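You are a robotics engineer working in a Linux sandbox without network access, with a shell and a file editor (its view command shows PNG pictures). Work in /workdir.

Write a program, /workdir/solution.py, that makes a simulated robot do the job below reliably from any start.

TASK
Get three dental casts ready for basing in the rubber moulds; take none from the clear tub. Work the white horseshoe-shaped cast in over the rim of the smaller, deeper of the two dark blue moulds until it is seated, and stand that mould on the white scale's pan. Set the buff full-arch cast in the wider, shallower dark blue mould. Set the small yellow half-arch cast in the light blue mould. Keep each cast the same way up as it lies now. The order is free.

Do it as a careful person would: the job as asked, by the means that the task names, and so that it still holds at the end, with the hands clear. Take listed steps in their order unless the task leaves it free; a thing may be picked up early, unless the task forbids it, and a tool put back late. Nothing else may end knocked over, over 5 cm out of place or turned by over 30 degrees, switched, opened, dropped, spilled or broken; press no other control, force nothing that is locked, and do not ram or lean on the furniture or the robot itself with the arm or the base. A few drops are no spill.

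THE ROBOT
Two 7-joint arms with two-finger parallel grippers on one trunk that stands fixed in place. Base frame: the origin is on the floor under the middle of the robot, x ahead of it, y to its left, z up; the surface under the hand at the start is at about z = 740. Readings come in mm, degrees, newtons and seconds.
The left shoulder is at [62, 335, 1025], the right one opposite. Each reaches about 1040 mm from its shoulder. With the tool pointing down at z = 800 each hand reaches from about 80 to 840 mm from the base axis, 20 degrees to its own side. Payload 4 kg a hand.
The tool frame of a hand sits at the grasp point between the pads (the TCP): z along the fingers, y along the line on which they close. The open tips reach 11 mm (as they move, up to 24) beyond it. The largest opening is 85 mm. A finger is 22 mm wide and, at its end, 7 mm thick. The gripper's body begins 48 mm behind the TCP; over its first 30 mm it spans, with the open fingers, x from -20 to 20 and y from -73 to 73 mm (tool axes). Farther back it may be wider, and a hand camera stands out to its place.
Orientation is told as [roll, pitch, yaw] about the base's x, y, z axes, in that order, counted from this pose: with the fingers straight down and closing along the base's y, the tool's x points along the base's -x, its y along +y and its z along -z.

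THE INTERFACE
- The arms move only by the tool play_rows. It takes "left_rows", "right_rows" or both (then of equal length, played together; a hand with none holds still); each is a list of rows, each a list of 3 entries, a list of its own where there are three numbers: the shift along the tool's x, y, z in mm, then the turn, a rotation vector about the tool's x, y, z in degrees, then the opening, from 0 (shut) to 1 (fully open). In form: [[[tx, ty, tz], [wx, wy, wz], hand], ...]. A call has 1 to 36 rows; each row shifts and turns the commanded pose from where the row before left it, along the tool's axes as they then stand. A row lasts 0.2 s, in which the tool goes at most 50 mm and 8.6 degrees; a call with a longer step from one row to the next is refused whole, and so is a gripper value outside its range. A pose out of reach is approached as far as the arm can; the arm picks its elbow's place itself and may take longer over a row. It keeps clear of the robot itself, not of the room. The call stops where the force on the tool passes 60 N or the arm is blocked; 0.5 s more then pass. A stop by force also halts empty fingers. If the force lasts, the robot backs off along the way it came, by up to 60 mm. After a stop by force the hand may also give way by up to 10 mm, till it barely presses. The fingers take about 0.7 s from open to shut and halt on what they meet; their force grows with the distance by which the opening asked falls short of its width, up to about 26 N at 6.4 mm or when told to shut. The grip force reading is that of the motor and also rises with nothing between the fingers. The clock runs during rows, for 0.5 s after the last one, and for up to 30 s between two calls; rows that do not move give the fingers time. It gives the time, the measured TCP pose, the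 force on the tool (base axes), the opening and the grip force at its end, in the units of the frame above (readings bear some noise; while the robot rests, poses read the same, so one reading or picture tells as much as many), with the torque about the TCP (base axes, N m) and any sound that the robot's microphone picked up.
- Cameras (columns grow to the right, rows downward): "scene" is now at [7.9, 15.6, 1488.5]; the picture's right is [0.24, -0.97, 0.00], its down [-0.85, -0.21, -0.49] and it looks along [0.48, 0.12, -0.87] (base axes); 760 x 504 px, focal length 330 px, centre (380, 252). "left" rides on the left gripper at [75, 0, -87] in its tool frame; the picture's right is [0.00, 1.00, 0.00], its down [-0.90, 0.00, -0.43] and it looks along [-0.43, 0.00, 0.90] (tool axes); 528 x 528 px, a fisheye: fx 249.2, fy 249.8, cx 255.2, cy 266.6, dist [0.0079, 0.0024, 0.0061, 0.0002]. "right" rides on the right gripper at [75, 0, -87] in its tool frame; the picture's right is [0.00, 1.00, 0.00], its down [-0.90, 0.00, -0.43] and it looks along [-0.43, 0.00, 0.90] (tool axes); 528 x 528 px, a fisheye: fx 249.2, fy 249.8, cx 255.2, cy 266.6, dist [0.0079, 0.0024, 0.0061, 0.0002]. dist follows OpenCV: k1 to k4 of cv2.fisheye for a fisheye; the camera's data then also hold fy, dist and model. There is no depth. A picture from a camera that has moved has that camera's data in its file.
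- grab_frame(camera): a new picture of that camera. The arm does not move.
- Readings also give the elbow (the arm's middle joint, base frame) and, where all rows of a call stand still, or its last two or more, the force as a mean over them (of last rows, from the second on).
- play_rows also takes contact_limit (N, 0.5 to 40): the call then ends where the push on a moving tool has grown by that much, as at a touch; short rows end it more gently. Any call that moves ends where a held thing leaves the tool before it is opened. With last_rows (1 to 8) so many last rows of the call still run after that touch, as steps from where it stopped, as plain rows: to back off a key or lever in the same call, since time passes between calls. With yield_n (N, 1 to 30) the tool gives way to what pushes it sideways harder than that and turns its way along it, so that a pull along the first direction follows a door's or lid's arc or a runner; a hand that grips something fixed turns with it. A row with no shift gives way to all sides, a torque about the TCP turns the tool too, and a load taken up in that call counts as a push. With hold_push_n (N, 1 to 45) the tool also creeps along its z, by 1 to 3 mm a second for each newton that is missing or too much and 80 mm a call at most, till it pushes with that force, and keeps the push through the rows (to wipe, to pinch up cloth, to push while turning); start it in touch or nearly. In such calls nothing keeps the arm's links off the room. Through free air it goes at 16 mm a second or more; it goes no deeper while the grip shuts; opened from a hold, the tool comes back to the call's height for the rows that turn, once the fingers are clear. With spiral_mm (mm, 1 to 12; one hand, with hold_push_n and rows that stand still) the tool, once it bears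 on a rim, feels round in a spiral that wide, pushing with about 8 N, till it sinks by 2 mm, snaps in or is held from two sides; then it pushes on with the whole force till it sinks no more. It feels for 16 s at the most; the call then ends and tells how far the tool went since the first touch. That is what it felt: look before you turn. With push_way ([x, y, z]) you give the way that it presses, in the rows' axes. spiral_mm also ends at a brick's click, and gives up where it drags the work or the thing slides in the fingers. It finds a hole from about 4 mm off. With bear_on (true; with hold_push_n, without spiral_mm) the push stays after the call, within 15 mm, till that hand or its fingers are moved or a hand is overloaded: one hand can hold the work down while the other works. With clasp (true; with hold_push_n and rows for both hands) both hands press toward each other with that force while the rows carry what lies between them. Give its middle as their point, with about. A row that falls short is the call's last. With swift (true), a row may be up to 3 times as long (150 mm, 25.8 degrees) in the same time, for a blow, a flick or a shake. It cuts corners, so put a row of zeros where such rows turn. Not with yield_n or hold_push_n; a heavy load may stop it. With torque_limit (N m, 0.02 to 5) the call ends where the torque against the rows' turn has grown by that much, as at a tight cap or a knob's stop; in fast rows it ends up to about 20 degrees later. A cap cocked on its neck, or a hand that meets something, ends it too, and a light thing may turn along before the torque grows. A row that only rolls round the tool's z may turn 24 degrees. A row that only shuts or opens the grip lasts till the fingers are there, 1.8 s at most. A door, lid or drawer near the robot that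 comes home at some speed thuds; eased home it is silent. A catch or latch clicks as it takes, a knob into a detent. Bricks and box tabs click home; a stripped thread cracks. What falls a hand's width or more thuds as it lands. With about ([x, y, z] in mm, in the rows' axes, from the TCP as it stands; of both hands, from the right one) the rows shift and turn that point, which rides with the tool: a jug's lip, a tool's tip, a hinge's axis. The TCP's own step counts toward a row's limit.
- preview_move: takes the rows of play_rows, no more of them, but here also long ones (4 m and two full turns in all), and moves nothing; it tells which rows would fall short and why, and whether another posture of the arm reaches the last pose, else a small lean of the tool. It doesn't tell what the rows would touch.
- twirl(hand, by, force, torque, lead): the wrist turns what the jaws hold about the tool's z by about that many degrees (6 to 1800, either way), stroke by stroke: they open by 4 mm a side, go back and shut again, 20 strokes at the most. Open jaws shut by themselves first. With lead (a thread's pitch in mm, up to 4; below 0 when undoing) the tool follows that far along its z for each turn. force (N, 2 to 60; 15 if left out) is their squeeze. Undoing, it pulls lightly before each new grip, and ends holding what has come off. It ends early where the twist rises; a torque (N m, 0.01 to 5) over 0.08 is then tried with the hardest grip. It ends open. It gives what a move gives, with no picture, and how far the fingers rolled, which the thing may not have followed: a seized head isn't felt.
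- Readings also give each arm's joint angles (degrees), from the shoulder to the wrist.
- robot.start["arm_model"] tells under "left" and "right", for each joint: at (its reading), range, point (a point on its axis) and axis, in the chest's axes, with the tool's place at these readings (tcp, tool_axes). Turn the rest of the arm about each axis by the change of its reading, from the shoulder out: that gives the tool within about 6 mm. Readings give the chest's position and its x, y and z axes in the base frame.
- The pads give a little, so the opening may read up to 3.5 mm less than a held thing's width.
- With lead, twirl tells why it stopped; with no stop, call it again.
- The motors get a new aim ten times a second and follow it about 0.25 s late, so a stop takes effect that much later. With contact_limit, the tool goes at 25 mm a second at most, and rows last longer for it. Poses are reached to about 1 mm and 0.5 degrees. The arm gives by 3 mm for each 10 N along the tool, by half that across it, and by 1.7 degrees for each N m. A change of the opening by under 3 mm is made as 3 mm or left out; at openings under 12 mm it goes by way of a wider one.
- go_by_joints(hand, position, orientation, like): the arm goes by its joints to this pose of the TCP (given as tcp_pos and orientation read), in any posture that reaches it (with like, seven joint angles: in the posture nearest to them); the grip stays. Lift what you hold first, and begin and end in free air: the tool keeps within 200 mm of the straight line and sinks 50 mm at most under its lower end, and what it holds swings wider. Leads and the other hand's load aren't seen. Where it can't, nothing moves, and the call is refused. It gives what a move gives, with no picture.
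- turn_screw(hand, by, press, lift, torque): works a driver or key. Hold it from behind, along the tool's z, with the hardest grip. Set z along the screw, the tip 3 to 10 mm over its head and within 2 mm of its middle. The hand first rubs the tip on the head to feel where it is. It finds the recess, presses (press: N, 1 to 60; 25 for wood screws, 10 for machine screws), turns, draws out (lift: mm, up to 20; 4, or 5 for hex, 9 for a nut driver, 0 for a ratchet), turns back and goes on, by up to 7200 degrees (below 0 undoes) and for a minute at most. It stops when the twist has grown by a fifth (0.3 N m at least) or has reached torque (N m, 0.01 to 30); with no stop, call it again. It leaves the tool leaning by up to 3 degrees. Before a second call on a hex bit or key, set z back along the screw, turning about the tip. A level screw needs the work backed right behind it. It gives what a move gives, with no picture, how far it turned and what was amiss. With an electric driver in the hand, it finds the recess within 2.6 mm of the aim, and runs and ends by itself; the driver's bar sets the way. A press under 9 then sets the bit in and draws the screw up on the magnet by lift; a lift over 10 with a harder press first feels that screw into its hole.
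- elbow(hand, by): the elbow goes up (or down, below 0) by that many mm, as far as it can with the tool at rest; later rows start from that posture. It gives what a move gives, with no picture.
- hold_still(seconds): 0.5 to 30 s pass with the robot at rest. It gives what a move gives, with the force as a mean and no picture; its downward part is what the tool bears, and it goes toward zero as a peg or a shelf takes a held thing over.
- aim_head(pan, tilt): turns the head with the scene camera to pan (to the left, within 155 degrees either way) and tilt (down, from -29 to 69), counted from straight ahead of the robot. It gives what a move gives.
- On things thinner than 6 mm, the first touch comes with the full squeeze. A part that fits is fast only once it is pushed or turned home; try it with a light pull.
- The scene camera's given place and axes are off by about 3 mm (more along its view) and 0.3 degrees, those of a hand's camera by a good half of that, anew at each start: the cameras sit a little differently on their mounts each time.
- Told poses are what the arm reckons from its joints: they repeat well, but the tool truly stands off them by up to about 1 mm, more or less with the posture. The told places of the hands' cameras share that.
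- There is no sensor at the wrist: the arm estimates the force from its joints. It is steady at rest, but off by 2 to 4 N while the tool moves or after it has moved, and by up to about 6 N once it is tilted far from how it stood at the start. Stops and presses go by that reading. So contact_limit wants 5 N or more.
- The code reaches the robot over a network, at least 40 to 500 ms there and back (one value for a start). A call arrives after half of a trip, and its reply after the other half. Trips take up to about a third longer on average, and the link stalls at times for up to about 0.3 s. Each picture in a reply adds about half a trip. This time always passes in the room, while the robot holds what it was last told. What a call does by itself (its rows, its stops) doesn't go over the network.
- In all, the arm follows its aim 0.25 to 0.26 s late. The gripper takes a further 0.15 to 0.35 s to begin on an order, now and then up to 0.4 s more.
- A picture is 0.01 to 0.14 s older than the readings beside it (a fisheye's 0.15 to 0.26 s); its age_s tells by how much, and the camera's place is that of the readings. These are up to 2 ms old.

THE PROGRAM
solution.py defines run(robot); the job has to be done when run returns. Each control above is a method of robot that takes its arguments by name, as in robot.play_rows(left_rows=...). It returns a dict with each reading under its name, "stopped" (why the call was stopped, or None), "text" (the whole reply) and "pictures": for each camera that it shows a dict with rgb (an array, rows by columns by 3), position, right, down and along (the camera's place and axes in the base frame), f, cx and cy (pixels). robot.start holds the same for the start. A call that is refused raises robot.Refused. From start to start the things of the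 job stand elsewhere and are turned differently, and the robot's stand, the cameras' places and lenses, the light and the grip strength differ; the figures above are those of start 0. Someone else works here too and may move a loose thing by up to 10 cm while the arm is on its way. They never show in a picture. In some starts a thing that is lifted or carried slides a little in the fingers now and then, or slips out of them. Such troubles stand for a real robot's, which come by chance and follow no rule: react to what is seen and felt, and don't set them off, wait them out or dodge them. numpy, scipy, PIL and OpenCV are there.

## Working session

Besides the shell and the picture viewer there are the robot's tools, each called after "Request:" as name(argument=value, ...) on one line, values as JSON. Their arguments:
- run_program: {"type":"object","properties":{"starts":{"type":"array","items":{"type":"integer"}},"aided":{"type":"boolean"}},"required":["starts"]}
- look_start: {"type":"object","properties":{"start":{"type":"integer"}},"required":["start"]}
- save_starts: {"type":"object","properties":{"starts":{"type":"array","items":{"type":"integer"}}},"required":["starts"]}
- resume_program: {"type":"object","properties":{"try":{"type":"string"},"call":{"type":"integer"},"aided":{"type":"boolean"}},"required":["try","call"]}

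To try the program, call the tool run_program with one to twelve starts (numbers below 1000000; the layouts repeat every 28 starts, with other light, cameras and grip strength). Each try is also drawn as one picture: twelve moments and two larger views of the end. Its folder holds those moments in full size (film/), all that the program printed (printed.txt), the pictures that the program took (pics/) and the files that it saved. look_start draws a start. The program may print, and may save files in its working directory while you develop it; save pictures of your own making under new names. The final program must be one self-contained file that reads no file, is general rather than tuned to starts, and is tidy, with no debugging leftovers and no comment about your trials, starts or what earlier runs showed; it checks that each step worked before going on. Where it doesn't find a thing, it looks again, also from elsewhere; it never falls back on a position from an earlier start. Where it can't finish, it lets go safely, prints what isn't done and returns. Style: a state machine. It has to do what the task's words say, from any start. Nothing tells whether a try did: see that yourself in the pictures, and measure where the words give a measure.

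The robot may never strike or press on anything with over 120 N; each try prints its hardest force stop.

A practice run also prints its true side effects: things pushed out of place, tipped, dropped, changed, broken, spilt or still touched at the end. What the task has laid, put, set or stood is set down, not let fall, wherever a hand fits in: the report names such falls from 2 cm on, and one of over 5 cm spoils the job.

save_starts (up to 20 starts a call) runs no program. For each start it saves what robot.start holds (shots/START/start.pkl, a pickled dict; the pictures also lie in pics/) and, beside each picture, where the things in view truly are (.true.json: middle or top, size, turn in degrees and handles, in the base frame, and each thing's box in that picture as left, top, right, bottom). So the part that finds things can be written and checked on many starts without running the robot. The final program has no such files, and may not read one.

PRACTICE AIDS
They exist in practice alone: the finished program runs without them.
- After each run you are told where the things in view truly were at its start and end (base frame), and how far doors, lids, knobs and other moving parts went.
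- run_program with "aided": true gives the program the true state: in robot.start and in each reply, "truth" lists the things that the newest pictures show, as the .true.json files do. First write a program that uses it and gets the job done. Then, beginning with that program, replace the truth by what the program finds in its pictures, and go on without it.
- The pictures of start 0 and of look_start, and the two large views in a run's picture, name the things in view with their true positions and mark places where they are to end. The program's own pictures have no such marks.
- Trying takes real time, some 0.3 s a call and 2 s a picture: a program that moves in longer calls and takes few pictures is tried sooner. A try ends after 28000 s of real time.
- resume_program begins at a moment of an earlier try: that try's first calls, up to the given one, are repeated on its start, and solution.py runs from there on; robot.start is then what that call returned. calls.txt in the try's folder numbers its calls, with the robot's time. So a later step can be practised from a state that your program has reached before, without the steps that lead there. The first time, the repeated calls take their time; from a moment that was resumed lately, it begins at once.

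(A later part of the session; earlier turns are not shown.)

```bash
cd /workdir && wc -l src/* && cat dev/mk.sh && cat dev/ed.py && cat src/g_job.py
```

```text
   86 src/a_geom.py
  179 src/b_models.py
  223 src/c_vision.py
  308 src/d_bench.py
  135 src/e_arm.py
  192 src/f_plan.py
  351 src/g_job.py
 1474 total
cd /workdir; cat src/[a-g]_*.py > dev/main.py
if [ "$1" = final ]; then cp dev/main.py solution.py; else cat dev/main.py dev/hook.py > solution.py; fi
python3 -m py_compile solution.py
def sub(f,a,b,n=1):
    s=open(f).read(); assert s.count(a)>=1,(f,a); s=s.replace(a,b) if n==0 else s.replace(a,b,n); open(f,'w').write(s)
def between(f,a,b,new):
    s=open(f).read(); i=s.index(a); j=s.index(b,i) if b else len(s); open(f,'w').write(s[:i]+new+s[j:])

# ---------------------------------------------------------------- the state machine

VIEWPOINTS = {'left': [(470, 270, 950, 0, 0), (680, 330, 930, 0, 20), (730, 90, 930, -20, 25)],
              'right': [(430, -80, 950, 30, 0), (680, -110, 930, 20, 20)]}
VIEW_SHIFTS = [(0, 0, 0, 0, 0), (-45, -50, 0, -25, 0), (-20, 45, -15, 20, 0)]


class Job:
    """Each state is a method that does one step, checks it, and returns the next state."""

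    MOST_TRIES, MOST_SETBACKS, MOST_SURVEYS = 12, 20, 26

    def __init__(self, robot):
        self.robot = robot
        self.arms = [Arm(robot, 'left'), Arm(robot, 'right')]
        self.room = Room()
        self.planner = Planner(self.room, self.arms)
        self.count = Counter()
        self.checked = set()    # things seen in their seats from close by
        self.changed = False    # whether anything was handled since the last survey
        self.task = self.move = self.arm = self.grip = self.taken_at = None

    def run(self):
        state = self.start
        while state:
            try:
                state = state()
            except (Setback, self.robot.Refused) as trouble:
                print('Setback:', trouble)
                self.count['setbacks'] += 1
                state = self.recover if self.count['setbacks'] <= self.MOST_SETBACKS + 3 else self.report

    # -- helpers

    def done(self, task):
        return task.thing in self.checked and self.room.in_place(task)

    def travel(self, goal):
        held = (self.grip.thing,) if self.grip else ()
        self.arm.go(*route(self.arm, goal, self.room.terrain(*held), self.grip), step=30 if held else 42)

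    def use(self, arm):
        """Makes this the working arm; the other one rests out of its way."""
        if self.arm not in (None, arm):
            self.travel(self.arm.rest)
            if self.arm.contorted():
                self.arm.home()
        self.arm = arm

    def check_load(self):
        if self.arm.lost or self.arm.width < 0.5 * self.grip.width:
            raise Setback(f'the {self.grip.thing.name} is not in the hand')

    def measure_load(self, photo):
        """Follows the load if it has slid in the fingers. Gives the photo without it."""
        self.check_load()
        grip, expected = self.grip, self.grip.thing_at(self.arm.pose)
        lying = self.room.lying[grip.thing]
        pose, score = locate(lying, photo, expected, 14, 30, free_height=True)
        slide = relative(expected, pose)
        if score > 1.5 * lying.least_score and (np.linalg.norm(slide[:3]) > 2.5 or abs(slide[3]) > 4):
            grip.local = relative(self.arm.pose, pose)
        elif score < lying.least_score and abs(self.arm.width - grip.width) > 4 and self.move.target:
            raise Setback(f'the {grip.thing.name} does not sit well in the hand')
        return photo.without(grip.thing.placed(grip.thing_at(self.arm.pose)))

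    # -- states

    def start(self):
        for arm in reversed(self.arms):
            arm.home()
        return self.survey

    def survey(self):
        """Photographs the bench with all three cameras, each time from a little elsewhere."""
        self.use(None)
        shift = np.array(VIEW_SHIFTS[self.count['surveys'] % len(VIEW_SHIFTS)], float)
        self.count['surveys'] += 1
        self.robot.aim_head(pan=8.0, tilt=52.0)
        photos = [Photo(self.robot.grab_frame(camera='scene')['pictures']['scene']), self.arms[0].photo()]
        for arm in self.arms:
            self.arm = arm
            for viewpoint in VIEWPOINTS[arm.side]:
                arm.go(viewpoint + shift)
                photos.append(arm.photo())
            arm.go(arm.rest)
        self.arm = None
        self.room.study(photos)
        self.changed = False
        return self.choose

    def choose(self):
        """Picks the next open task and plans a move for it. A cramped one waits: the others may make room."""
        waiting = [task for task in TASKS if not self.done(task) and self.count[task.thing] < self.MOST_TRIES]
        options = []
        for task in waiting:
            if not {task.thing, task.target} <= set(self.room.poses):
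                continue
            if task.thing is DEEP and any(other.target is DEEP for other in waiting):
                continue
            if self.room.in_place(task):
                self.task = task
                self.count[task.thing] += 1
                return self.verify
            move = self.planner.plan(task)
            if move:
                options.append((move, task))
                if move.cost < EASY_COST:
                    break
        if options:
            self.move, self.task = min(options, key=lambda option: option[0].cost)
            self.count[self.task.thing] += 1
            return self.approach
        if waiting and not self.changed:
            self.count['searches'] += 1
            self.room.ruled_out.clear()
        look_again = self.changed or (waiting and self.count['searches'] <= 4)
        return self.survey if look_again and self.count['surveys'] < self.MOST_SURVEYS else self.finish

    def approach(self):
        """Hovers over the thing and measures it, till the hand stands where the plan wants it."""
        for _ in range(6):
            grip = self.move.grip
            self.use(grip.arm)
            self.arm.set_opening(grip.hold.opening)
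            expected, lying = self.room.poses[grip.thing], self.room.lying[grip.thing]
            self.travel(raised(grip.hand_for(expected), HOVER))
            if not self.room.spot(grip.thing, self.arm.photo()):
                self.room.ruled_out.append((grip.thing, expected))
                raise Setback(f'the {grip.thing.name} is not where it was seen')
            offset = relative(expected, self.room.poses[grip.thing])
            slack = 16 if self.room.props(grip.thing) or lying.roll else 8
            if np.hypot(*offset[:2]) < slack and abs(offset[3]) < slack and self.room.lying[grip.thing] is lying:
                return self.grasp
            if self.room.in_place(self.task):
                return self.verify
            self.move = self.planner.plan(self.task, self.arm)
            if not self.move:
                break
        raise Setback('found no steady way to the next grip')

    def grasp(self):
        """Closes on the thing, notes how it sits in the fingers, and lifts it."""
        grip, arm, room = self.move.grip, self.arm, self.room
        thing, hold, lying = grip.thing, grip.hold, room.lying[grip.thing]
        hand, props = grip.hand_for(room.poses[thing]), room.props(thing)
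        hollow = thing is DEEP and not room.riders(DEEP)
        self.changed = True
        arm.go(raised(hand, HOVER), raised(hand, HOVER - 5 if props else lying.height - hold.low + 6), step=15)
        if arm.feel(hand, 9) < 3.5 or props:
            arm.set_opening(hold.width - 10 if hollow else 0)
        if arm.opening == hold.opening or arm.width < (6 if props else hold.width - 12):
            arm.set_opening(hold.opening)
            arm.go(raised(hand, HOVER), step=15)
            self.planner.distrust(grip)
            return self.refind
        self.grip, self.taken_at, grip.width = grip, arm.pose, arm.width
        self.checked.discard(thing)
        pose, score = locate(lying, arm.photo(), room.poses[thing], 10, 20)
        grip.local = relative(arm.pose, pose if score > 1.5 * lying.least_score else room.poses[thing])
        arm.go(raised(arm.pose, HOVER), step=12)
        self.check_load()
        for base in set(props) & set(MOULDS):
            photo = arm.photo()
            standing, lifted = (locate(base, photo, raised(room.poses[base], z), 10, 15)[1] for z in (0, HOVER))
            if lifted > max(standing, base.least_score):
                raise Setback(f'the {base.name} comes up with the {thing.name}')
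        return self.carry if self.move.release is None else self.turn_over

    def turn_over(self):
        """Swings an overturned cast about its length, so that it settles on its base when it is let go."""
        thing, release = self.grip.thing, self.move.release
        self.travel(raised(release, HOVER))
        self.arm.go(raised(release, 14), step=12)
        self.arm.feel(raised(release, -14), 7)
        self.check_load()
        self.let_go(np.array([*release[:2], BENCH, release[3]]))
        self.stand_over(thing)
        return self.refind

    def refind(self):
        """Finds the thing again under the hand, before the next move is planned."""
        thing = self.move.grip.thing
        self.room.lying[thing] = thing
        if not self.room.spot(thing, self.arm.photo()):
            raise Setback(f'the {thing.name} is not where the hand left it')
        return self.choose

    def carry(self):
        """Brings the load next to its target, measures both in one photo, and lines them up."""
        grip, arm, target = self.grip, self.arm, self.move.target
        for _ in range(5):
            over = raised(grip.hand_for(self.move.seat), BENCH + HOVER - self.move.seat[2])
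            if target is None:
                self.travel(over)
                self.measure_load(arm.photo())
                return self.lower
            expected = self.room.poses[target]
            if target is SCALE:
                self.travel(over)
                self.room.spot(target, self.measure_load(arm.photo()))
            elif not any(self.sight(target, raised(over, lift)) for lift in (0, 60)):
                raise Setback(f'the {target.name} is not where it was seen')
            seats = [(seat, cost + abs(wrap(seat[3] - self.move.seat[3])) / 10)
                     for seat, cost in seats_of(self.task, self.room.poses[target])]
            self.move = best_seat(grip, target, seats, self.room.terrain(grip.thing, target), 80.0)
            if not self.move.grip:
                break
            if gap(expected, self.room.poses[target]) < 20:
                return self.lower
        raise Setback(f'this grip cannot set the {grip.thing.name} in place')

    def sight(self, mould, over):
        """Measures the mould from a pose in which the camera sees it past the load."""
        grip, terrain, options = self.grip, self.room.terrain(self.grip.thing), []
        for back, swerve, lift in itertools.product((95, 65, 30, 0), (0, 35, -35), (0, 25, 50)):
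            pose = raised(over, lift)
            pose[:2] = self.room.poses[mould][:2] - back * unit(over[3] + swerve)
            cost = (95 - back) / 30 + abs(swerve) / 35 + lift / 8 + self.arm.strain(pose) / 2
            cost += terrain.clash(grip.points(pose)) + 2 * terrain.covers(grip.thing.hull(grip.thing_at(pose)))
            options.append((cost, pose))
        self.travel(min(options, key=lambda option: option[0])[1])
        return self.room.spot(mould, self.measure_load(self.arm.photo()))

    def lower(self):
        """Sets the load down by touch and lets go."""
        grip, arm, target, seat = self.grip, self.arm, self.move.target, self.move.seat
        clear = 12.0 + (target.height - target.floor if target else 10)
        if target in MOULDS:
            self.travel(raised(grip.hand_for(seat), max(clear, 32)))
            expected = self.room.poses[target]
            pose, score = locate(target, self.measure_load(arm.photo()), expected, 12, 15)
            if score < 0.8 * target.least_score or gap(pose, expected) > 5:
                return self.again(f'the {target.name} does not stay in place')
        hand, lowest = grip.hand_for(seat), grip.lowest(target)
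        arm.go(raised(hand, max(clear, 24)), raised(hand, clear - 4), step=10)
        short = arm.feel(raised(hand, lowest), 7) + min(lowest, 0)
        self.check_load()
        if short > 8 and target:
            arm.go(raised(hand, clear + 8), step=12)
            return self.again(f'the {grip.thing.name} meets something before its seat')
        self.let_go(seat)
        return self.verify if target else self.refind

    def again(self, why):
        self.count['aims', self.grip] += 1
        if self.count['aims', self.grip] > 3:
            raise Setback(why)
        return self.carry

    def let_go(self, pose):
        grip, self.grip = self.grip, None
        self.arm.set_opening(max(self.arm.width, grip.hold.width) + 8)
        self.room.shift(grip.thing, pose)
        self.arm.go(raised(self.arm.pose, HOVER), step=10)

    def verify(self):
        """Looks from close by whether the thing sits in its seat."""
        task, room = self.task, self.room
        if self.arm is None or gap(self.arm.pose, room.poses[task.thing]) > 60:
            self.stand_over(task.thing)
        photo = self.arm.photo()
        room.spot(task.target, photo)
        if not room.spot(task.thing, photo):
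            raise Setback(f'the {task.thing.name} is not seen where it was set')
        if not room.in_place(task):
            return self.choose
        if task.thing is WHITE:
            return self.press
        self.checked.add(task.thing)
        return self.choose

    def stand_over(self, thing):
        pose, terrain = self.room.poses[thing], self.room.terrain()
        options = []
        for arm, heading, tilt in itertools.product(self.arms, range(-90, 91, 30), TILTS):
            hand = np.array([*pose[:2], pose[2] + 80, heading, tilt])
            options.append((tilt / 20 + arm.strain(hand) + terrain.clash(hand_at(hand, arm.opening)), arm, hand))
        _, arm, hand = min(options, key=lambda option: option[0])
        self.use(arm)
        self.travel(hand)

    def press(self):
        """Presses the white cast home with the finger tips, on both rows of molars and on the front teeth."""
        room, seated = self.room, True
        seat = np.array([*seats_of(self.task, room.poses[DEEP])[0][0][:3], room.poses[WHITE][3]])
        terrain = room.terrain(DEEP)
        self.changed = True
        for hold in PRESSES:
            grips = [Grip(arm, WHITE, hold, flip, tilt) for arm in self.arms for flip in (0, 180) for tilt in TILTS]
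            grip = min(grips, key=lambda grip: grip.tilt / 10 + 5 * (grip.arm is not self.arm)
                       + abs(wrap(grip.hand_for(seat)[3] - self.arm.pose[3])) / 180
                       + standing_cost(grip.arm, grip.hand_for(seat), hold.opening, terrain, np.inf))
            hand = grip.hand_for(seat)
            self.use(grip.arm)
            self.arm.set_opening(hold.opening)
            self.travel(raised(hand, 22))
            for force in (10, 25):
                proud = self.arm.feel(raised(hand, -8), force) - 8
                if proud < 2.5:
                    break
            seated = seated and -5 < proud < 2.5
            self.arm.go(raised(hand, 22), step=10)
        self.arm.go(raised(hand, HOVER), step=15)
        if not seated:
            self.count[WHITE] += 2
            raise Setback('the white cast is not seated')
        self.checked.add(WHITE)
        return self.choose

    def recover(self):
        """Sets down whatever is held, lifts the hand clear, and starts over from a new look at the bench."""
        arm, grip = self.arm, self.grip
        self.changed = True
        if self.move and self.move.grip:
            self.planner.distrust(self.move.grip)
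        self.move = None
        if grip:
            arm.play(arm.still(5))
        if grip and arm.width > 2:
            if self.taken_at is not None:
                spot, self.taken_at = self.taken_at, None
                self.travel(raised(spot, HOVER))
            arm.feel(raised(arm.pose, BENCH - 12 - grip.thing_at(arm.pose)[2]), 7)
            self.let_go(grip.thing_at(arm.pose))
        elif arm:
            self.grip = None
            arm.play(arm.rows([raised(arm.pose, max(BENCH + 90 - arm.tcp[2], 0))], 15))
        if arm and (arm.contorted() or arm.strain(arm.pose) == np.inf or self.room.clutter is None):
            safe = raised(arm.pose, max(950 - arm.tcp[2], 0))
            safe[0] = min(safe[0], 620)
            arm.play(arm.rows([raised(arm.pose, 40), safe], 30))
            arm.home()
            self.arm = None
        return self.survey if self.count['setbacks'] <= self.MOST_SETBACKS else self.finish

    def finish(self):
        self.use(None)
        return self.report

    def report(self):
        undone = [task for task in TASKS if not self.done(task)]
        for task in undone:
            print(f'Not done: the {task.thing.name} is not set in place on the {task.target.name}.')
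        if not undone:
            print('Done: the three casts are in their moulds, and the deep mould stands on the scale.')


def run(robot):
    Job(robot).run()
```

```bash
cd /workdir && cat src/f_plan.py
```

```text
# ---------------------------------------------------------------- planning

HOVER = 45.0
PAD = 22.0
TILTS = (0, 10, 18, 25, 30, 35, 40)
LONGEST_FALL = 17.0
REGRIP_COST, EASY_COST, HOPELESS_COST = 6.0, 15.0, 150.0


class Grip:
    """How a thing sits in a hand: its pose in a level frame at the TCP that faces along the hand's heading."""

    def __init__(self, arm, thing, hold, flip, tilt):
        self.arm, self.thing, self.hold, self.tilt, self.width = arm, thing, hold, tilt, hold.width
        cos, sin = unit(abs(tilt))
        reach = tip_reach(hold.width)
        self.tip_depth = reach * cos + PAD / 2 * sin
        low = max(hold.low - 4 * sin, 2.0)
        rise = hold.touch - low
        behind = rise * sin / cos
        ahead = min(rise * cos / max(sin, 1e-6), PAD / cos - behind)
        contact = np.copysign(1, tilt) * (reach * sin - PAD / 2 * cos + (ahead - behind) / 2)
        yaw = -(hold.direction + 90 + flip)
        self.local = np.array([*([contact, 0] - turn(hold[:2], yaw)), -low - self.tip_depth, yaw])

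    def hand_for(self, pose):
        heading = pose[3] - self.local[3]
        return np.array([*(pose[:2] - turn(self.local[:2], heading)), pose[2] - self.local[2], heading, self.tilt])

    def thing_at(self, hand):
        return compose(hand, self.local)

    def lowest(self, target):
        """How far above its seat the thing is when the finger tips have come down to the target's rim."""
        rim = target.rim - target.floor + 1 if target in MOULDS else -8.0
        return rim + self.local[2] + self.tip_depth

    def fall(self, target):
        return max(self.lowest(target), 0.0)

    def points(self, hand):
        return np.vstack([hand_at(hand, self.hold.width), self.thing.placed(self.thing_at(hand))])


# A move: a grip that sets its thing on a seat, or one that swings it over and lets go at a pose of the hand.
Move = namedtuple('Move', 'cost grip target seat release', defaults=(None,))


def seats_of(task, target_pose):
    return [(compose(target_pose, [x, y, task.target.floor, yaw]), cost) for x, y, yaw, cost in task.seats]


def standing_cost(arm, hand, opening, terrain, bound):
    """The cost of working at this pose and of hovering over it; infinite once it passes the bound."""
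    cost = max(arm.strain(hand), arm.strain(raised(hand, HOVER)))
    if cost < bound:
        cost += max(terrain.clash(hand_at(pose, opening)) for pose in (hand, raised(hand, HOVER)))
    return cost if cost < bound else np.inf


def best_seat(grip, target, seats, terrain, bound):
    best = Move(bound, None, target, None)
    for seat, cost in seats:
        hand = raised(grip.hand_for(seat), grip.fall(target))
        cost += standing_cost(grip.arm, hand, grip.hold.width + 10, terrain, best.cost - cost)
        if cost < best.cost:
            best = Move(cost, grip, target, seat)
    return best


class Planner:
    """Chooses the arm, the hold and the seat for each move."""

    def __init__(self, room, arms):
        self.room, self.arms = room, arms
        self.misses = Counter()     # how often each hold and each tilt has failed
        self.favourite = None       # the arm that already stands at the thing
        self.spots = {}             # where on the bench there is room to set each thing down

    def grips(self, thing):
        for tilt, hold, arm, flip in itertools.product(TILTS, self.room.lying[thing].holds, self.arms, (0, 180)):
            if tilt <= hold.steepest:
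                lean = (tilt / 20) ** 2 + 0.5 * (tilt > 0) + excess(tilt, 33, 3)
                doubt = 2 * (self.misses[hold] + self.misses[thing, arm, tilt])
                yield hold.cost + lean + doubt + 0.5 * (arm.sign < 0), Grip(arm, thing, hold, flip, tilt)

    def distrust(self, grip):
        self.misses.update([grip.hold, (grip.thing, grip.arm, grip.tilt)])

    def detour(self, arm, hand):
        """The cost of leaving the pose in which a hand already stands at the thing."""
        if self.favourite is None:
            return 0.0
        return 2.0 * (arm is not self.favourite) + min(abs(wrap(hand[3] - self.favourite.pose[3])) / 20, 1.5)

    def best_move(self, thing, start, target, seats, terrains, bound):
        """The cheapest way for one hand to take the thing at `start` and set it on one of the seats."""
        best = Move(bound, None, target, None)
        for cost, grip in self.grips(thing):
            hand = grip.hand_for(start)
            cost += (grip.fall(target) / 10) ** 2 + self.detour(grip.arm, hand)
            if cost >= best.cost or grip.fall(target) > LONGEST_FALL:
                continue
            cost += standing_cost(grip.arm, hand, grip.hold.opening, terrains[0], best.cost - cost)
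            if cost < best.cost:
                move = best_seat(grip, target, seats, terrains[1], best.cost - cost)
                if move.grip:
                    best = move._replace(cost=cost + move.cost)
        return best

    def righting(self, thing, start, terrain, bound):
        """The cheapest way to take an overturned cast by its ends and roll it back as far as the wrist can."""
        roll, hold = self.room.lying[thing].roll, self.room.lying[thing].holds[0]
        best = Move(bound, None, None, None)
        for arm, flip, tilt in itertools.product(self.arms, (0, 180), (-35, -25, 0, 18, 30)):
            grip = Grip(arm, thing, hold, flip, tilt)
            hand = grip.hand_for(start)
            swung = np.clip(tilt + np.sign(roll * unit(hand[3] - start[3])[0]) * (abs(roll) - 25), -35, 65)
            left = abs(roll) - abs(swung - tilt)
            if left > min(60, abs(roll) - 50):
                continue
            cost = abs(tilt) / 30 + 2 * self.misses[thing, arm, tilt] + self.detour(arm, hand)
            cost += standing_cost(arm, hand, hold.opening, terrain, best.cost - cost)
            for spot, heading in itertools.product(self.spots[thing], range(-180, 180, 30)):
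                release = np.array([*spot, BENCH + 22, heading, swung])
                total = cost + gap(spot, start) / 200
                if total < best.cost:
                    total += standing_cost(arm, release, hold.opening, terrain, best.cost - total)
                    best = Move(total, grip, None, None, release) if total < best.cost else best
        return best

    def plan(self, task, favourite=None):
        """The next move toward the task: straight to the target, or first by way of a clear place on the bench."""
        room, thing, target = self.room, task.thing, task.target
        self.favourite = favourite
        self.spots = {shape: room.free_spots(shape, self.arms, 4) for shape in (thing, target) if shape.holds}
        props = room.props(thing)
        terrains = room.terrain(thing, *props), room.terrain(thing, target)

        def last_move(poses, bound):
            if room.lying[thing].roll:
                return self.righting(thing, poses[thing], terrains[0], bound)
            return self.best_move(thing, poses[thing], target, seats_of(task, poses[target]), terrains, bound)

        best = Move(HOPELESS_COST, None, None, None) if props else last_move(room.poses, HOPELESS_COST)
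        for moved in (thing,) if props else self.spots:
            if best.cost < REGRIP_COST + 3:
                break
            around = room.terrain(moved, *props), room.terrain(moved)
            for spot, yaw in itertools.product(self.spots[moved], range(-180, 180, 30)):
                stop = np.array([*spot, BENCH, yaw])
                first = self.best_move(moved, room.poses[moved], None, [(stop, REGRIP_COST)], around, best.cost)
                if first.grip:
                    second = first._replace(cost=0) if props else last_move({**room.poses, moved: stop},
                                                                            best.cost - first.cost)
                    if second.grip:
                        best = first._replace(cost=first.cost + second.cost)
        return best if best.grip else None


def route(arm, goal, terrain, grip=None):
    """Waypoints to the goal, clear of the clutter; a load goes over the bare bench where it can."""
    start, goal = arm.facing(arm.pose), arm.facing(goal)
    aside = turn(unit(bearing(goal - start)), 90)
    base = min(start[2], goal[2])
    ways = []
    for lift, detour in itertools.product((0, 20, 45, 70, 105), (0, 70, -70, 140, -140)):
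        first, last = raised(start, max(base + lift - start[2], 0)), raised(goal, max(base + lift - goal[2], 0))
        via = (first + last) / 2 + [*(detour * aside), 0, 0, 0]
        if grip:
            ways.append((lift / 12 + abs(detour) / 70, [first, via, last, goal]))
        else:
            cost = abs(lift - min(70, 0.4 * gap(start, goal))) / 30 + abs(detour) / 50
            upright, low = via * [1, 1, 1, 1, 0], raised(via, base + lift - via[2])
            ways += [(cost + extra, [first, middle, last, goal]) for extra, middle in ((0, via), (0.5, upright), (1, low))]
    best, best_cost = None, np.inf
    for cost, way in sorted(ways, key=lambda way: way[0]):
        if cost >= best_cost:
            break
        poses = arm.between([start, *way], 18, 12)
        cost += max(arm.strain(pose) for pose in poses)
        if grip:
            cost += 0.4 * sum(terrain.covers(grip.thing.hull(grip.thing_at(pose))) for pose in poses)
        if cost < best_cost:
            cost += max(terrain.clash(grip.points(pose) if grip else hand_at(pose, arm.opening)) for pose in poses)
        if cost < best_cost:
            best, best_cost = way, cost
    if best is None:
        raise Setback(f'the {arm.side} arm has no way to its goal')
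    return best
```

```bash
cd /workdir && cat src/a_geom.py src/b_models.py
```

```text
"""Sets three dental casts in their rubber moulds and stands the deep mould on the scale.

Lengths are in mm and angles in degrees, in the robot's base frame.
A thing's pose is [x, y, z of its foot, yaw]; a hand's pose is [x, y, z of the TCP, heading, tilt].
"""
import copy
import functools
import itertools
from collections import Counter, namedtuple

import cv2
import numpy as np
from scipy.spatial.transform import Rotation

BENCH = 740.0


# ---------------------------------------------------------------- geometry

def wrap(angle):
    return (angle + 180.0) % 360.0 - 180.0


def unit(angle):
    return np.array([np.cos(np.radians(angle)), np.sin(np.radians(angle))])


def turn(points, angle):
    c, s = unit(angle)
    return np.asarray(points, float) @ np.array([[c, s], [-s, c]])


def bearing(vector):
    return np.degrees(np.arctan2(vector[1], vector[0]))


def gap(a, b):
    return float(np.hypot(a[0] - b[0], a[1] - b[1]))


def compose(frame, local):
    """The pose that `local` has when it is told in `frame`."""
    return np.array([*(frame[:2] + turn(local[:2], frame[3])), frame[2] + local[2], wrap(frame[3] + local[3])])


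def relative(frame, pose):
    """`pose` as told in `frame`."""
    return np.array([*turn(pose[:2] - frame[:2], -frame[3]), pose[2] - frame[2], wrap(pose[3] - frame[3])])


def raised(pose, by):
    pose = np.array(pose, float)
    pose[2] += by
    return pose


def at_height(points, z):
    return np.c_[np.asarray(points, float), np.full(len(points), float(z))]


def circle(x, y, radius, n=12):
    return np.array([x, y]) + radius * unit(np.arange(n) * 360.0 / n).T


def tool_axes(heading, tilt):
    """Tool axes as columns. The camera is on the side of `heading`; `tilt` leans the fingers that way."""
    (ch, sh), (ct, st) = unit(heading), unit(tilt)
    return np.array([[ch * ct, sh, ch * st], [sh * ct, -ch, sh * st], [st, 0.0, -ct]])


def tip_reach(opening):
    """How far the finger tips stand out beyond the TCP at this opening."""
    return np.sqrt(57.15 ** 2 - (opening / 2 - 5) ** 2) - 32.15


def project(pic, points):
    d = np.asarray(points, float) - np.asarray(pic['position'])
    x, y, z = (d @ np.asarray(pic[axis]) for axis in ('right', 'down', 'along'))
    if pic.get('model') == 'fisheye':
        r = np.hypot(x, y) + 1e-9
        theta = np.arctan2(r, z)
        scale = theta * np.polyval([*pic['dist'][::-1], 1.0], theta ** 2) / r
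    else:
        scale = 1.0 / np.maximum(z, 1e-3)
    return np.stack([pic['f'] * scale * x + pic['cx'], pic.get('fy', pic['f']) * scale * y + pic['cy']], -1)


# ---------------------------------------------------------------- the things of the job

# A hold: the point between the pads, the direction of closing, the heights of the finger tips and of the contact
# over the thing's foot, its width there, the opening to come in with, a cost, and the steepest tilt of the hand.
Hold = namedtuple('Hold', 'x y direction low touch width opening cost steepest', defaults=(0, 40))


class Shape:
    """A thing as convex parts in its own frame (z up from its foot), each drawn in one shade from -1 to 1."""

    def __init__(self, name, cue, outline, height, parts, least_score, floor=0.0, rim=0.0):
        self.name, self.cue, self.height, self.least_score = name, cue, height, least_score
        self.floor, self.rim = floor, rim
        self.outline = np.array(outline, float)
        self.bed = 0.96 * self.outline      # what is set in or on it has to lie within this
        self.yaws = (0.0, 180.0)            # the middle of the yaws that it may have, and their spread
        self.holds = []
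        self.silhouette = None              # how a cast shows inside a mould
        self.roll, self.tumbles = 0.0, []   # how far it has rolled over, and the other ways in which it can lie
        self.label = None                   # the two ends of the number written on its upper side
        self.perch = None                   # the stand-in for a cast that leans on this mould's rim
        self.points = np.vstack([points for points, _ in parts])
        self.radius = float(np.linalg.norm(self.points[:, :2], axis=1).max())
        ends = np.cumsum([len(points) for points, _ in parts])
        self.parts = [(slice(end - len(points), end), shade) for end, (points, shade) in zip(ends, parts)]

    def placed(self, pose, points=None):
        points = self.points if points is None else points
        return np.c_[turn(points[:, :2], pose[3]), points[:, 2]] + pose[:3]

    def hull(self, pose):
        return self.placed(pose, prism(self.outline, 0, self.height))

    def spans(self, pose, polygon, points):
        """Whether all the points lie within that polygon of the thing at this pose."""
        local = turn(np.asarray(points)[:, :2] - pose[:2], -pose[3])
        return all(cv2.pointPolygonTest(polygon.astype(np.float32), point, False) > 0 for point in local.tolist())


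def prism(outline, low, high, taper=1.0):
    return np.vstack([at_height(np.array(outline) * taper, low), at_height(outline, high)])


def mirrored(half):
    half = np.array(half, float)
    return np.vstack([half, half[::-1] * [-1, 1]])


def rubber_mould(name, outline, height, parts, floor, rim):
    shape = Shape(name, 'blue', outline, height, parts, 0.3, floor, rim)
    disc = circle(0, 0, 32)
    shape.perch = Shape('leaning cast', 'pale', disc, rim + 30, [(prism(disc, 0, rim + 30), 1)], np.inf)
    shape.perch.holds = [Hold(x, 0, direction, rim + 3, rim + 9, 60, 85, cost, 25) for x, direction, cost
                         in ((3, 90, 0), (15, 90, 1), (3, 55, 1.5), (3, 125, 1.5), (0, 0, 2))]
    return shape


def dark_mould(name, half_rim, floor, height):
    rim = mirrored(half_rim)
    return rubber_mould(name, rim, height, [(prism(rim, 0, height, 0.925), 1)], floor, height)


def light_mould():
    rim = np.array([(-45.5, 22.5), (-14.5, 34), (43, 7.5), (26, -30), (3, -33.5), (-37, -18)])
    parts = [(prism(rim, 0, 17, 0.94), 1)]
    along = unit(bearing(rim[2] - rim[1]))
    for middle, z, radius in ((48.5, 19, 15), (7, 18.5, 7)):
        disc = circle(middle, z, radius)
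        ear = np.c_[rim[1] + disc[:, :1] * along, disc[:, 1]]
        parts.append((np.vstack([ear, ear + [*turn(3 * along, -90), 0]]), 1))
    return rubber_mould('light blue mould', rim, 33, parts, 4, 17)


def plaster_cast(name, cue, outline, height, parts, least_score, solid):
    shape = Shape(name, cue, outline, height, parts, least_score)
    shape.silhouette = Shape(name, 'pale', outline, height, solid, 0.18)
    return shape


def overturned(shape, roll, ends):
    """The cast as it lies when it has rolled by this angle about its length, its +x side going down."""
    points = np.vstack([shape.points, ends])
    points[:, ::2] = turn(points[:, ::2], -roll)
    points -= [(points[:, 0].min() + points[:, 0].max()) / 2, 0, points[:, 2].min()]
    outline = cv2.convexHull(points[:, :2].astype(np.float32))[:, 0]
    lying = Shape(shape.name, shape.cue, outline, points[:, 2].max(),
                  [(points[part], shade) for part, shade in shape.parts], shape.least_score)
    x, y, z = points[-2:].mean(0)
    width = np.ptp(points[:, 0])
    lying.roll = roll
    by_ends = Hold(x, y, bearing(points[-2] - points[-1]), 2.5, z, 65, 82, 1)
    lying.holds = [by_ends, by_ends._replace(low=14, touch=18, cost=0), Hold(0, 0, 0, 2.5, 9, width, width + 10, 1)]
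    return lying


def buff_cast():
    foot = np.array([(-12, 28.5), (2.5, 27), (16, 18.5), (25.5, 1), (30, -18.5), (27, -28.5), (22.5, -29.5),
                     (16, -24.5), (7.5, -14), (-6.5, -20), (-14.5, -23.5), (-25.5, -18.5), (-30.5, -6), (-29, 8),
                     (-20.5, 21.5)])
    teeth = [(-20, -11, 24, 4.8), (-18.5, -3.5, 24.5, 4.8), (-17, 3.5, 24.5, 3.9), (-15, 8.5, 25, 3.4),
             (-10.5, 14, 25.5, 3), (-6.5, 15.5, 27, 2.5), (14.5, 7, 25.5, 3.5), (18, 2, 25.5, 3),
             (20.5, -4, 24.5, 3.4), (22.5, -9.5, 24.5, 3.4), (24, -17, 23.5, 4.8), (26, -24.5, 24.5, 4.3)]
    parts = [(prism(foot[i], 0, 7), 1) for i in ([0, 1, 2, 3, 8, 12, 13, 14], [3, 4, 5, 6, 7, 8], [8, 9, 10, 11, 12])]
    parts += [(prism(circle(x, y, r, 8), 6, z), 1) for x, y, z, r in teeth]
    parts.append((np.vstack([prism(circle(x, y, 3, 8), 6, 17) for x, y in ((-6.5, 16.5), (4, 17), (14, 8))]), 1))
    return plaster_cast('buff cast', 'yellow', foot, 28, parts, 0.25, parts)


def yellow_cast():
    foot = np.array([(2, 32), (12, 26.5), (14, 17), (12.5, 0), (16, -24.5), (11, -31.5), (-1, -28.5), (-10, -18.5),
                     (-14.5, -9), (-17, 5.5), (-10.5, 24)])
    parts = [(prism(foot[i], 0, 10.5), 1) for i in ([0, 1, 2, 3, 9, 10], [3, 4, 5, 6, 7, 8, 9])]
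    teeth = [(-6, 16.5, 20, 4.5), (-9, 1, 20.5, 4), (-6, -14.5, 21, 3)]
    parts.append((np.vstack([prism(circle(x, y, r, 8), 10, z) for x, y, z, r in teeth]), 1))
    shape = plaster_cast('yellow cast', 'yellow', foot, 22, parts, 0.25, parts)
    shape.label = at_height([(4, 8), (7.5, 21)], 10.5)
    shape.tumbles = [overturned(shape, roll, at_height(foot[[0, 5]], 5)) for roll in (156, 80, -110)]
    return shape


def white_cast():
    """White on a white bench, so drawn by its shading: dark flanks, a bright base and bright crowns."""
    outer = mirrored([(31, 26), (32, 11.5), (29, -3.5), (23.5, -14), (12, -25.5)])
    inner = mirrored([(19, 28.5), (16.5, 16.5), (13, 5), (9.5, -1.5), (7, -5)])
    teeth = [(-25, 14.5, 22, 5.8), (-23.6, 4, 22, 5.8), (-18.6, -3.7, 22, 3), (-13, -16.7, 22.5, 3),
             (-7.6, -20, 23, 2.3), (25.5, 15, 21.5, 5.8), (23.7, 4.7, 21.5, 5.8), (20, -3.3, 21, 3.4),
             (16.5, -9.4, 21, 3.4), (14, -15.7, 23.5, 3), (8.2, -19, 23, 2.3), (3.2, -21.3, 23.5, 2.3)]
    across = (outer - inner) / np.linalg.norm(outer - inner, axis=1)[:, None]
    ends = np.zeros_like(outer)
    ends[[0, -1], 1] = 3

    def band(a, b, low, high, shade):
        return [(prism(np.vstack([a[i:i + 2], b[i:i + 2]]), low, high), shade) for i in range(len(a) - 1)]

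    parts = band(outer + 4 * across + ends, inner - 4 * across + ends, 0, 6.5, -0.7)
    parts += band(outer, inner, 8.5, 8.5, 0.85) + band(outer - 5.5 * across, inner + 4 * across, 14.5, 14.5, 0.15)
    parts += [(prism(circle(x, y, r, 8), z - 5, z - 2), -0.5) for x, y, z, r in teeth]
    parts += [(at_height(circle(x, y, r - 1, 8), z), 0.85) for x, y, z, r in teeth]
    solid = band(outer, inner, 0, 9, 1) + [(prism(circle(x, y, r, 8), 9, z), 1) for x, y, z, r in teeth]
    return plaster_cast('white cast', 'relief', np.vstack([outer + 2 * across, inner[::-1]]), 24, parts, 0.18, solid)


def scale():
    """Known by its tare button and by its display, which is the origin and lies on the robot's side."""
    display = [(-30, -12), (30, -12), (30, 12), (-30, 12)]
    parts = [(at_height(display, 18), 0.8), (at_height(circle(55, 0, 9), 19), 1)]
    shape = Shape('scale', 'ink', mirrored([(85, -24), (85, 196)]), 18, parts, 0.32, 18, 18)
    shape.bed, shape.yaws = mirrored([(70, 34), (70, 174)]), (-90.0, 70.0)
    return shape


SURE = 1.3      # a score this many times a shape's least one leaves no doubt
WHITE, BUFF, YELLOW, LIGHT, SCALE = white_cast(), buff_cast(), yellow_cast(), light_mould(), scale()
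DEEP = dark_mould('deep mould', [(25.5, 37.5), (38, 30.5), (41, -2), (24, -28), (0, -37)], 3, 28)
WIDE = dark_mould('wide mould', [(30, 44), (45, 36), (48, -2.5), (29, -33), (0, -44)], 4, 20)

MOULDS, CASTS = (LIGHT, WIDE, DEEP), (BUFF, YELLOW, WHITE)

WHITE.holds = [Hold(0, 12, 0, 14, 19, 61, 80), Hold(0, -16, 90, 2.5, 6, 32, 50, 3, 10)]
BUFF.holds = [Hold(-4, -1, 22, 13, 20, 52, 74), Hold(2, -16, -14, 14, 19, 60, 80, 0.2),
              Hold(4, -9, 150, 11.5, 18, 65, 84, 0.2), Hold(8.5, -3.5, 130, 12.5, 18, 63.5, 84, 0.4),
              Hold(-2, -5, 22, 2.5, 5, 56, 74), Hold(0, -11, 5, 2.5, 5, 59, 76), Hold(-3, -2, 42, 2.5, 5, 56, 74),
              Hold(-4.5, 1, 60, 2.5, 5, 54, 74, 1.5)]
YELLOW.holds = [Hold(-1, 2, 0, 2.5, 5, 33, 50), Hold(6.5, 0, 98, 2.5, 5, 65, 82, 2)]
DEEP.holds = [Hold(0, 0, 90, 10, 25, 74.5, 85)]
PRESSES = [Hold(0, 4, 0, 22, 22, 42, 42), Hold(3, -20, 0, 23.5, 23.5, 12, 12)]

# A task: what goes onto what, and the seats (x, y, yaw, cost) at which it fits, in the target's frame.
Task = namedtuple('Task', 'thing target seats')
TASKS = [
    Task(YELLOW, LIGHT, [(-4.5, -1, 69, 0), (-3.5, 2, -130, 3)]),
    Task(BUFF, WIDE, [(0.5, 4, -170, 0), (-4, -0.5, 170, 0.5), (2.5, 3.5, -150, 0.5), (3, 2, -130, 1), (6, 3, -110, 1),
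                      (7, 3, -90, 1), (-4, 5.5, 0, 1), (-4, 7.5, 30, 0.5), (-4, 7, 45, 0.5), (-3, 6, 70, 0.3),
                      (0, 2, 90, 0.5)]),
    Task(WHITE, DEEP, [(0, 1.8, 0, 0)]),
    Task(DEEP, SCALE, [(0, 104, yaw, 0) for yaw in range(-180, 180, 15)]),
]
```

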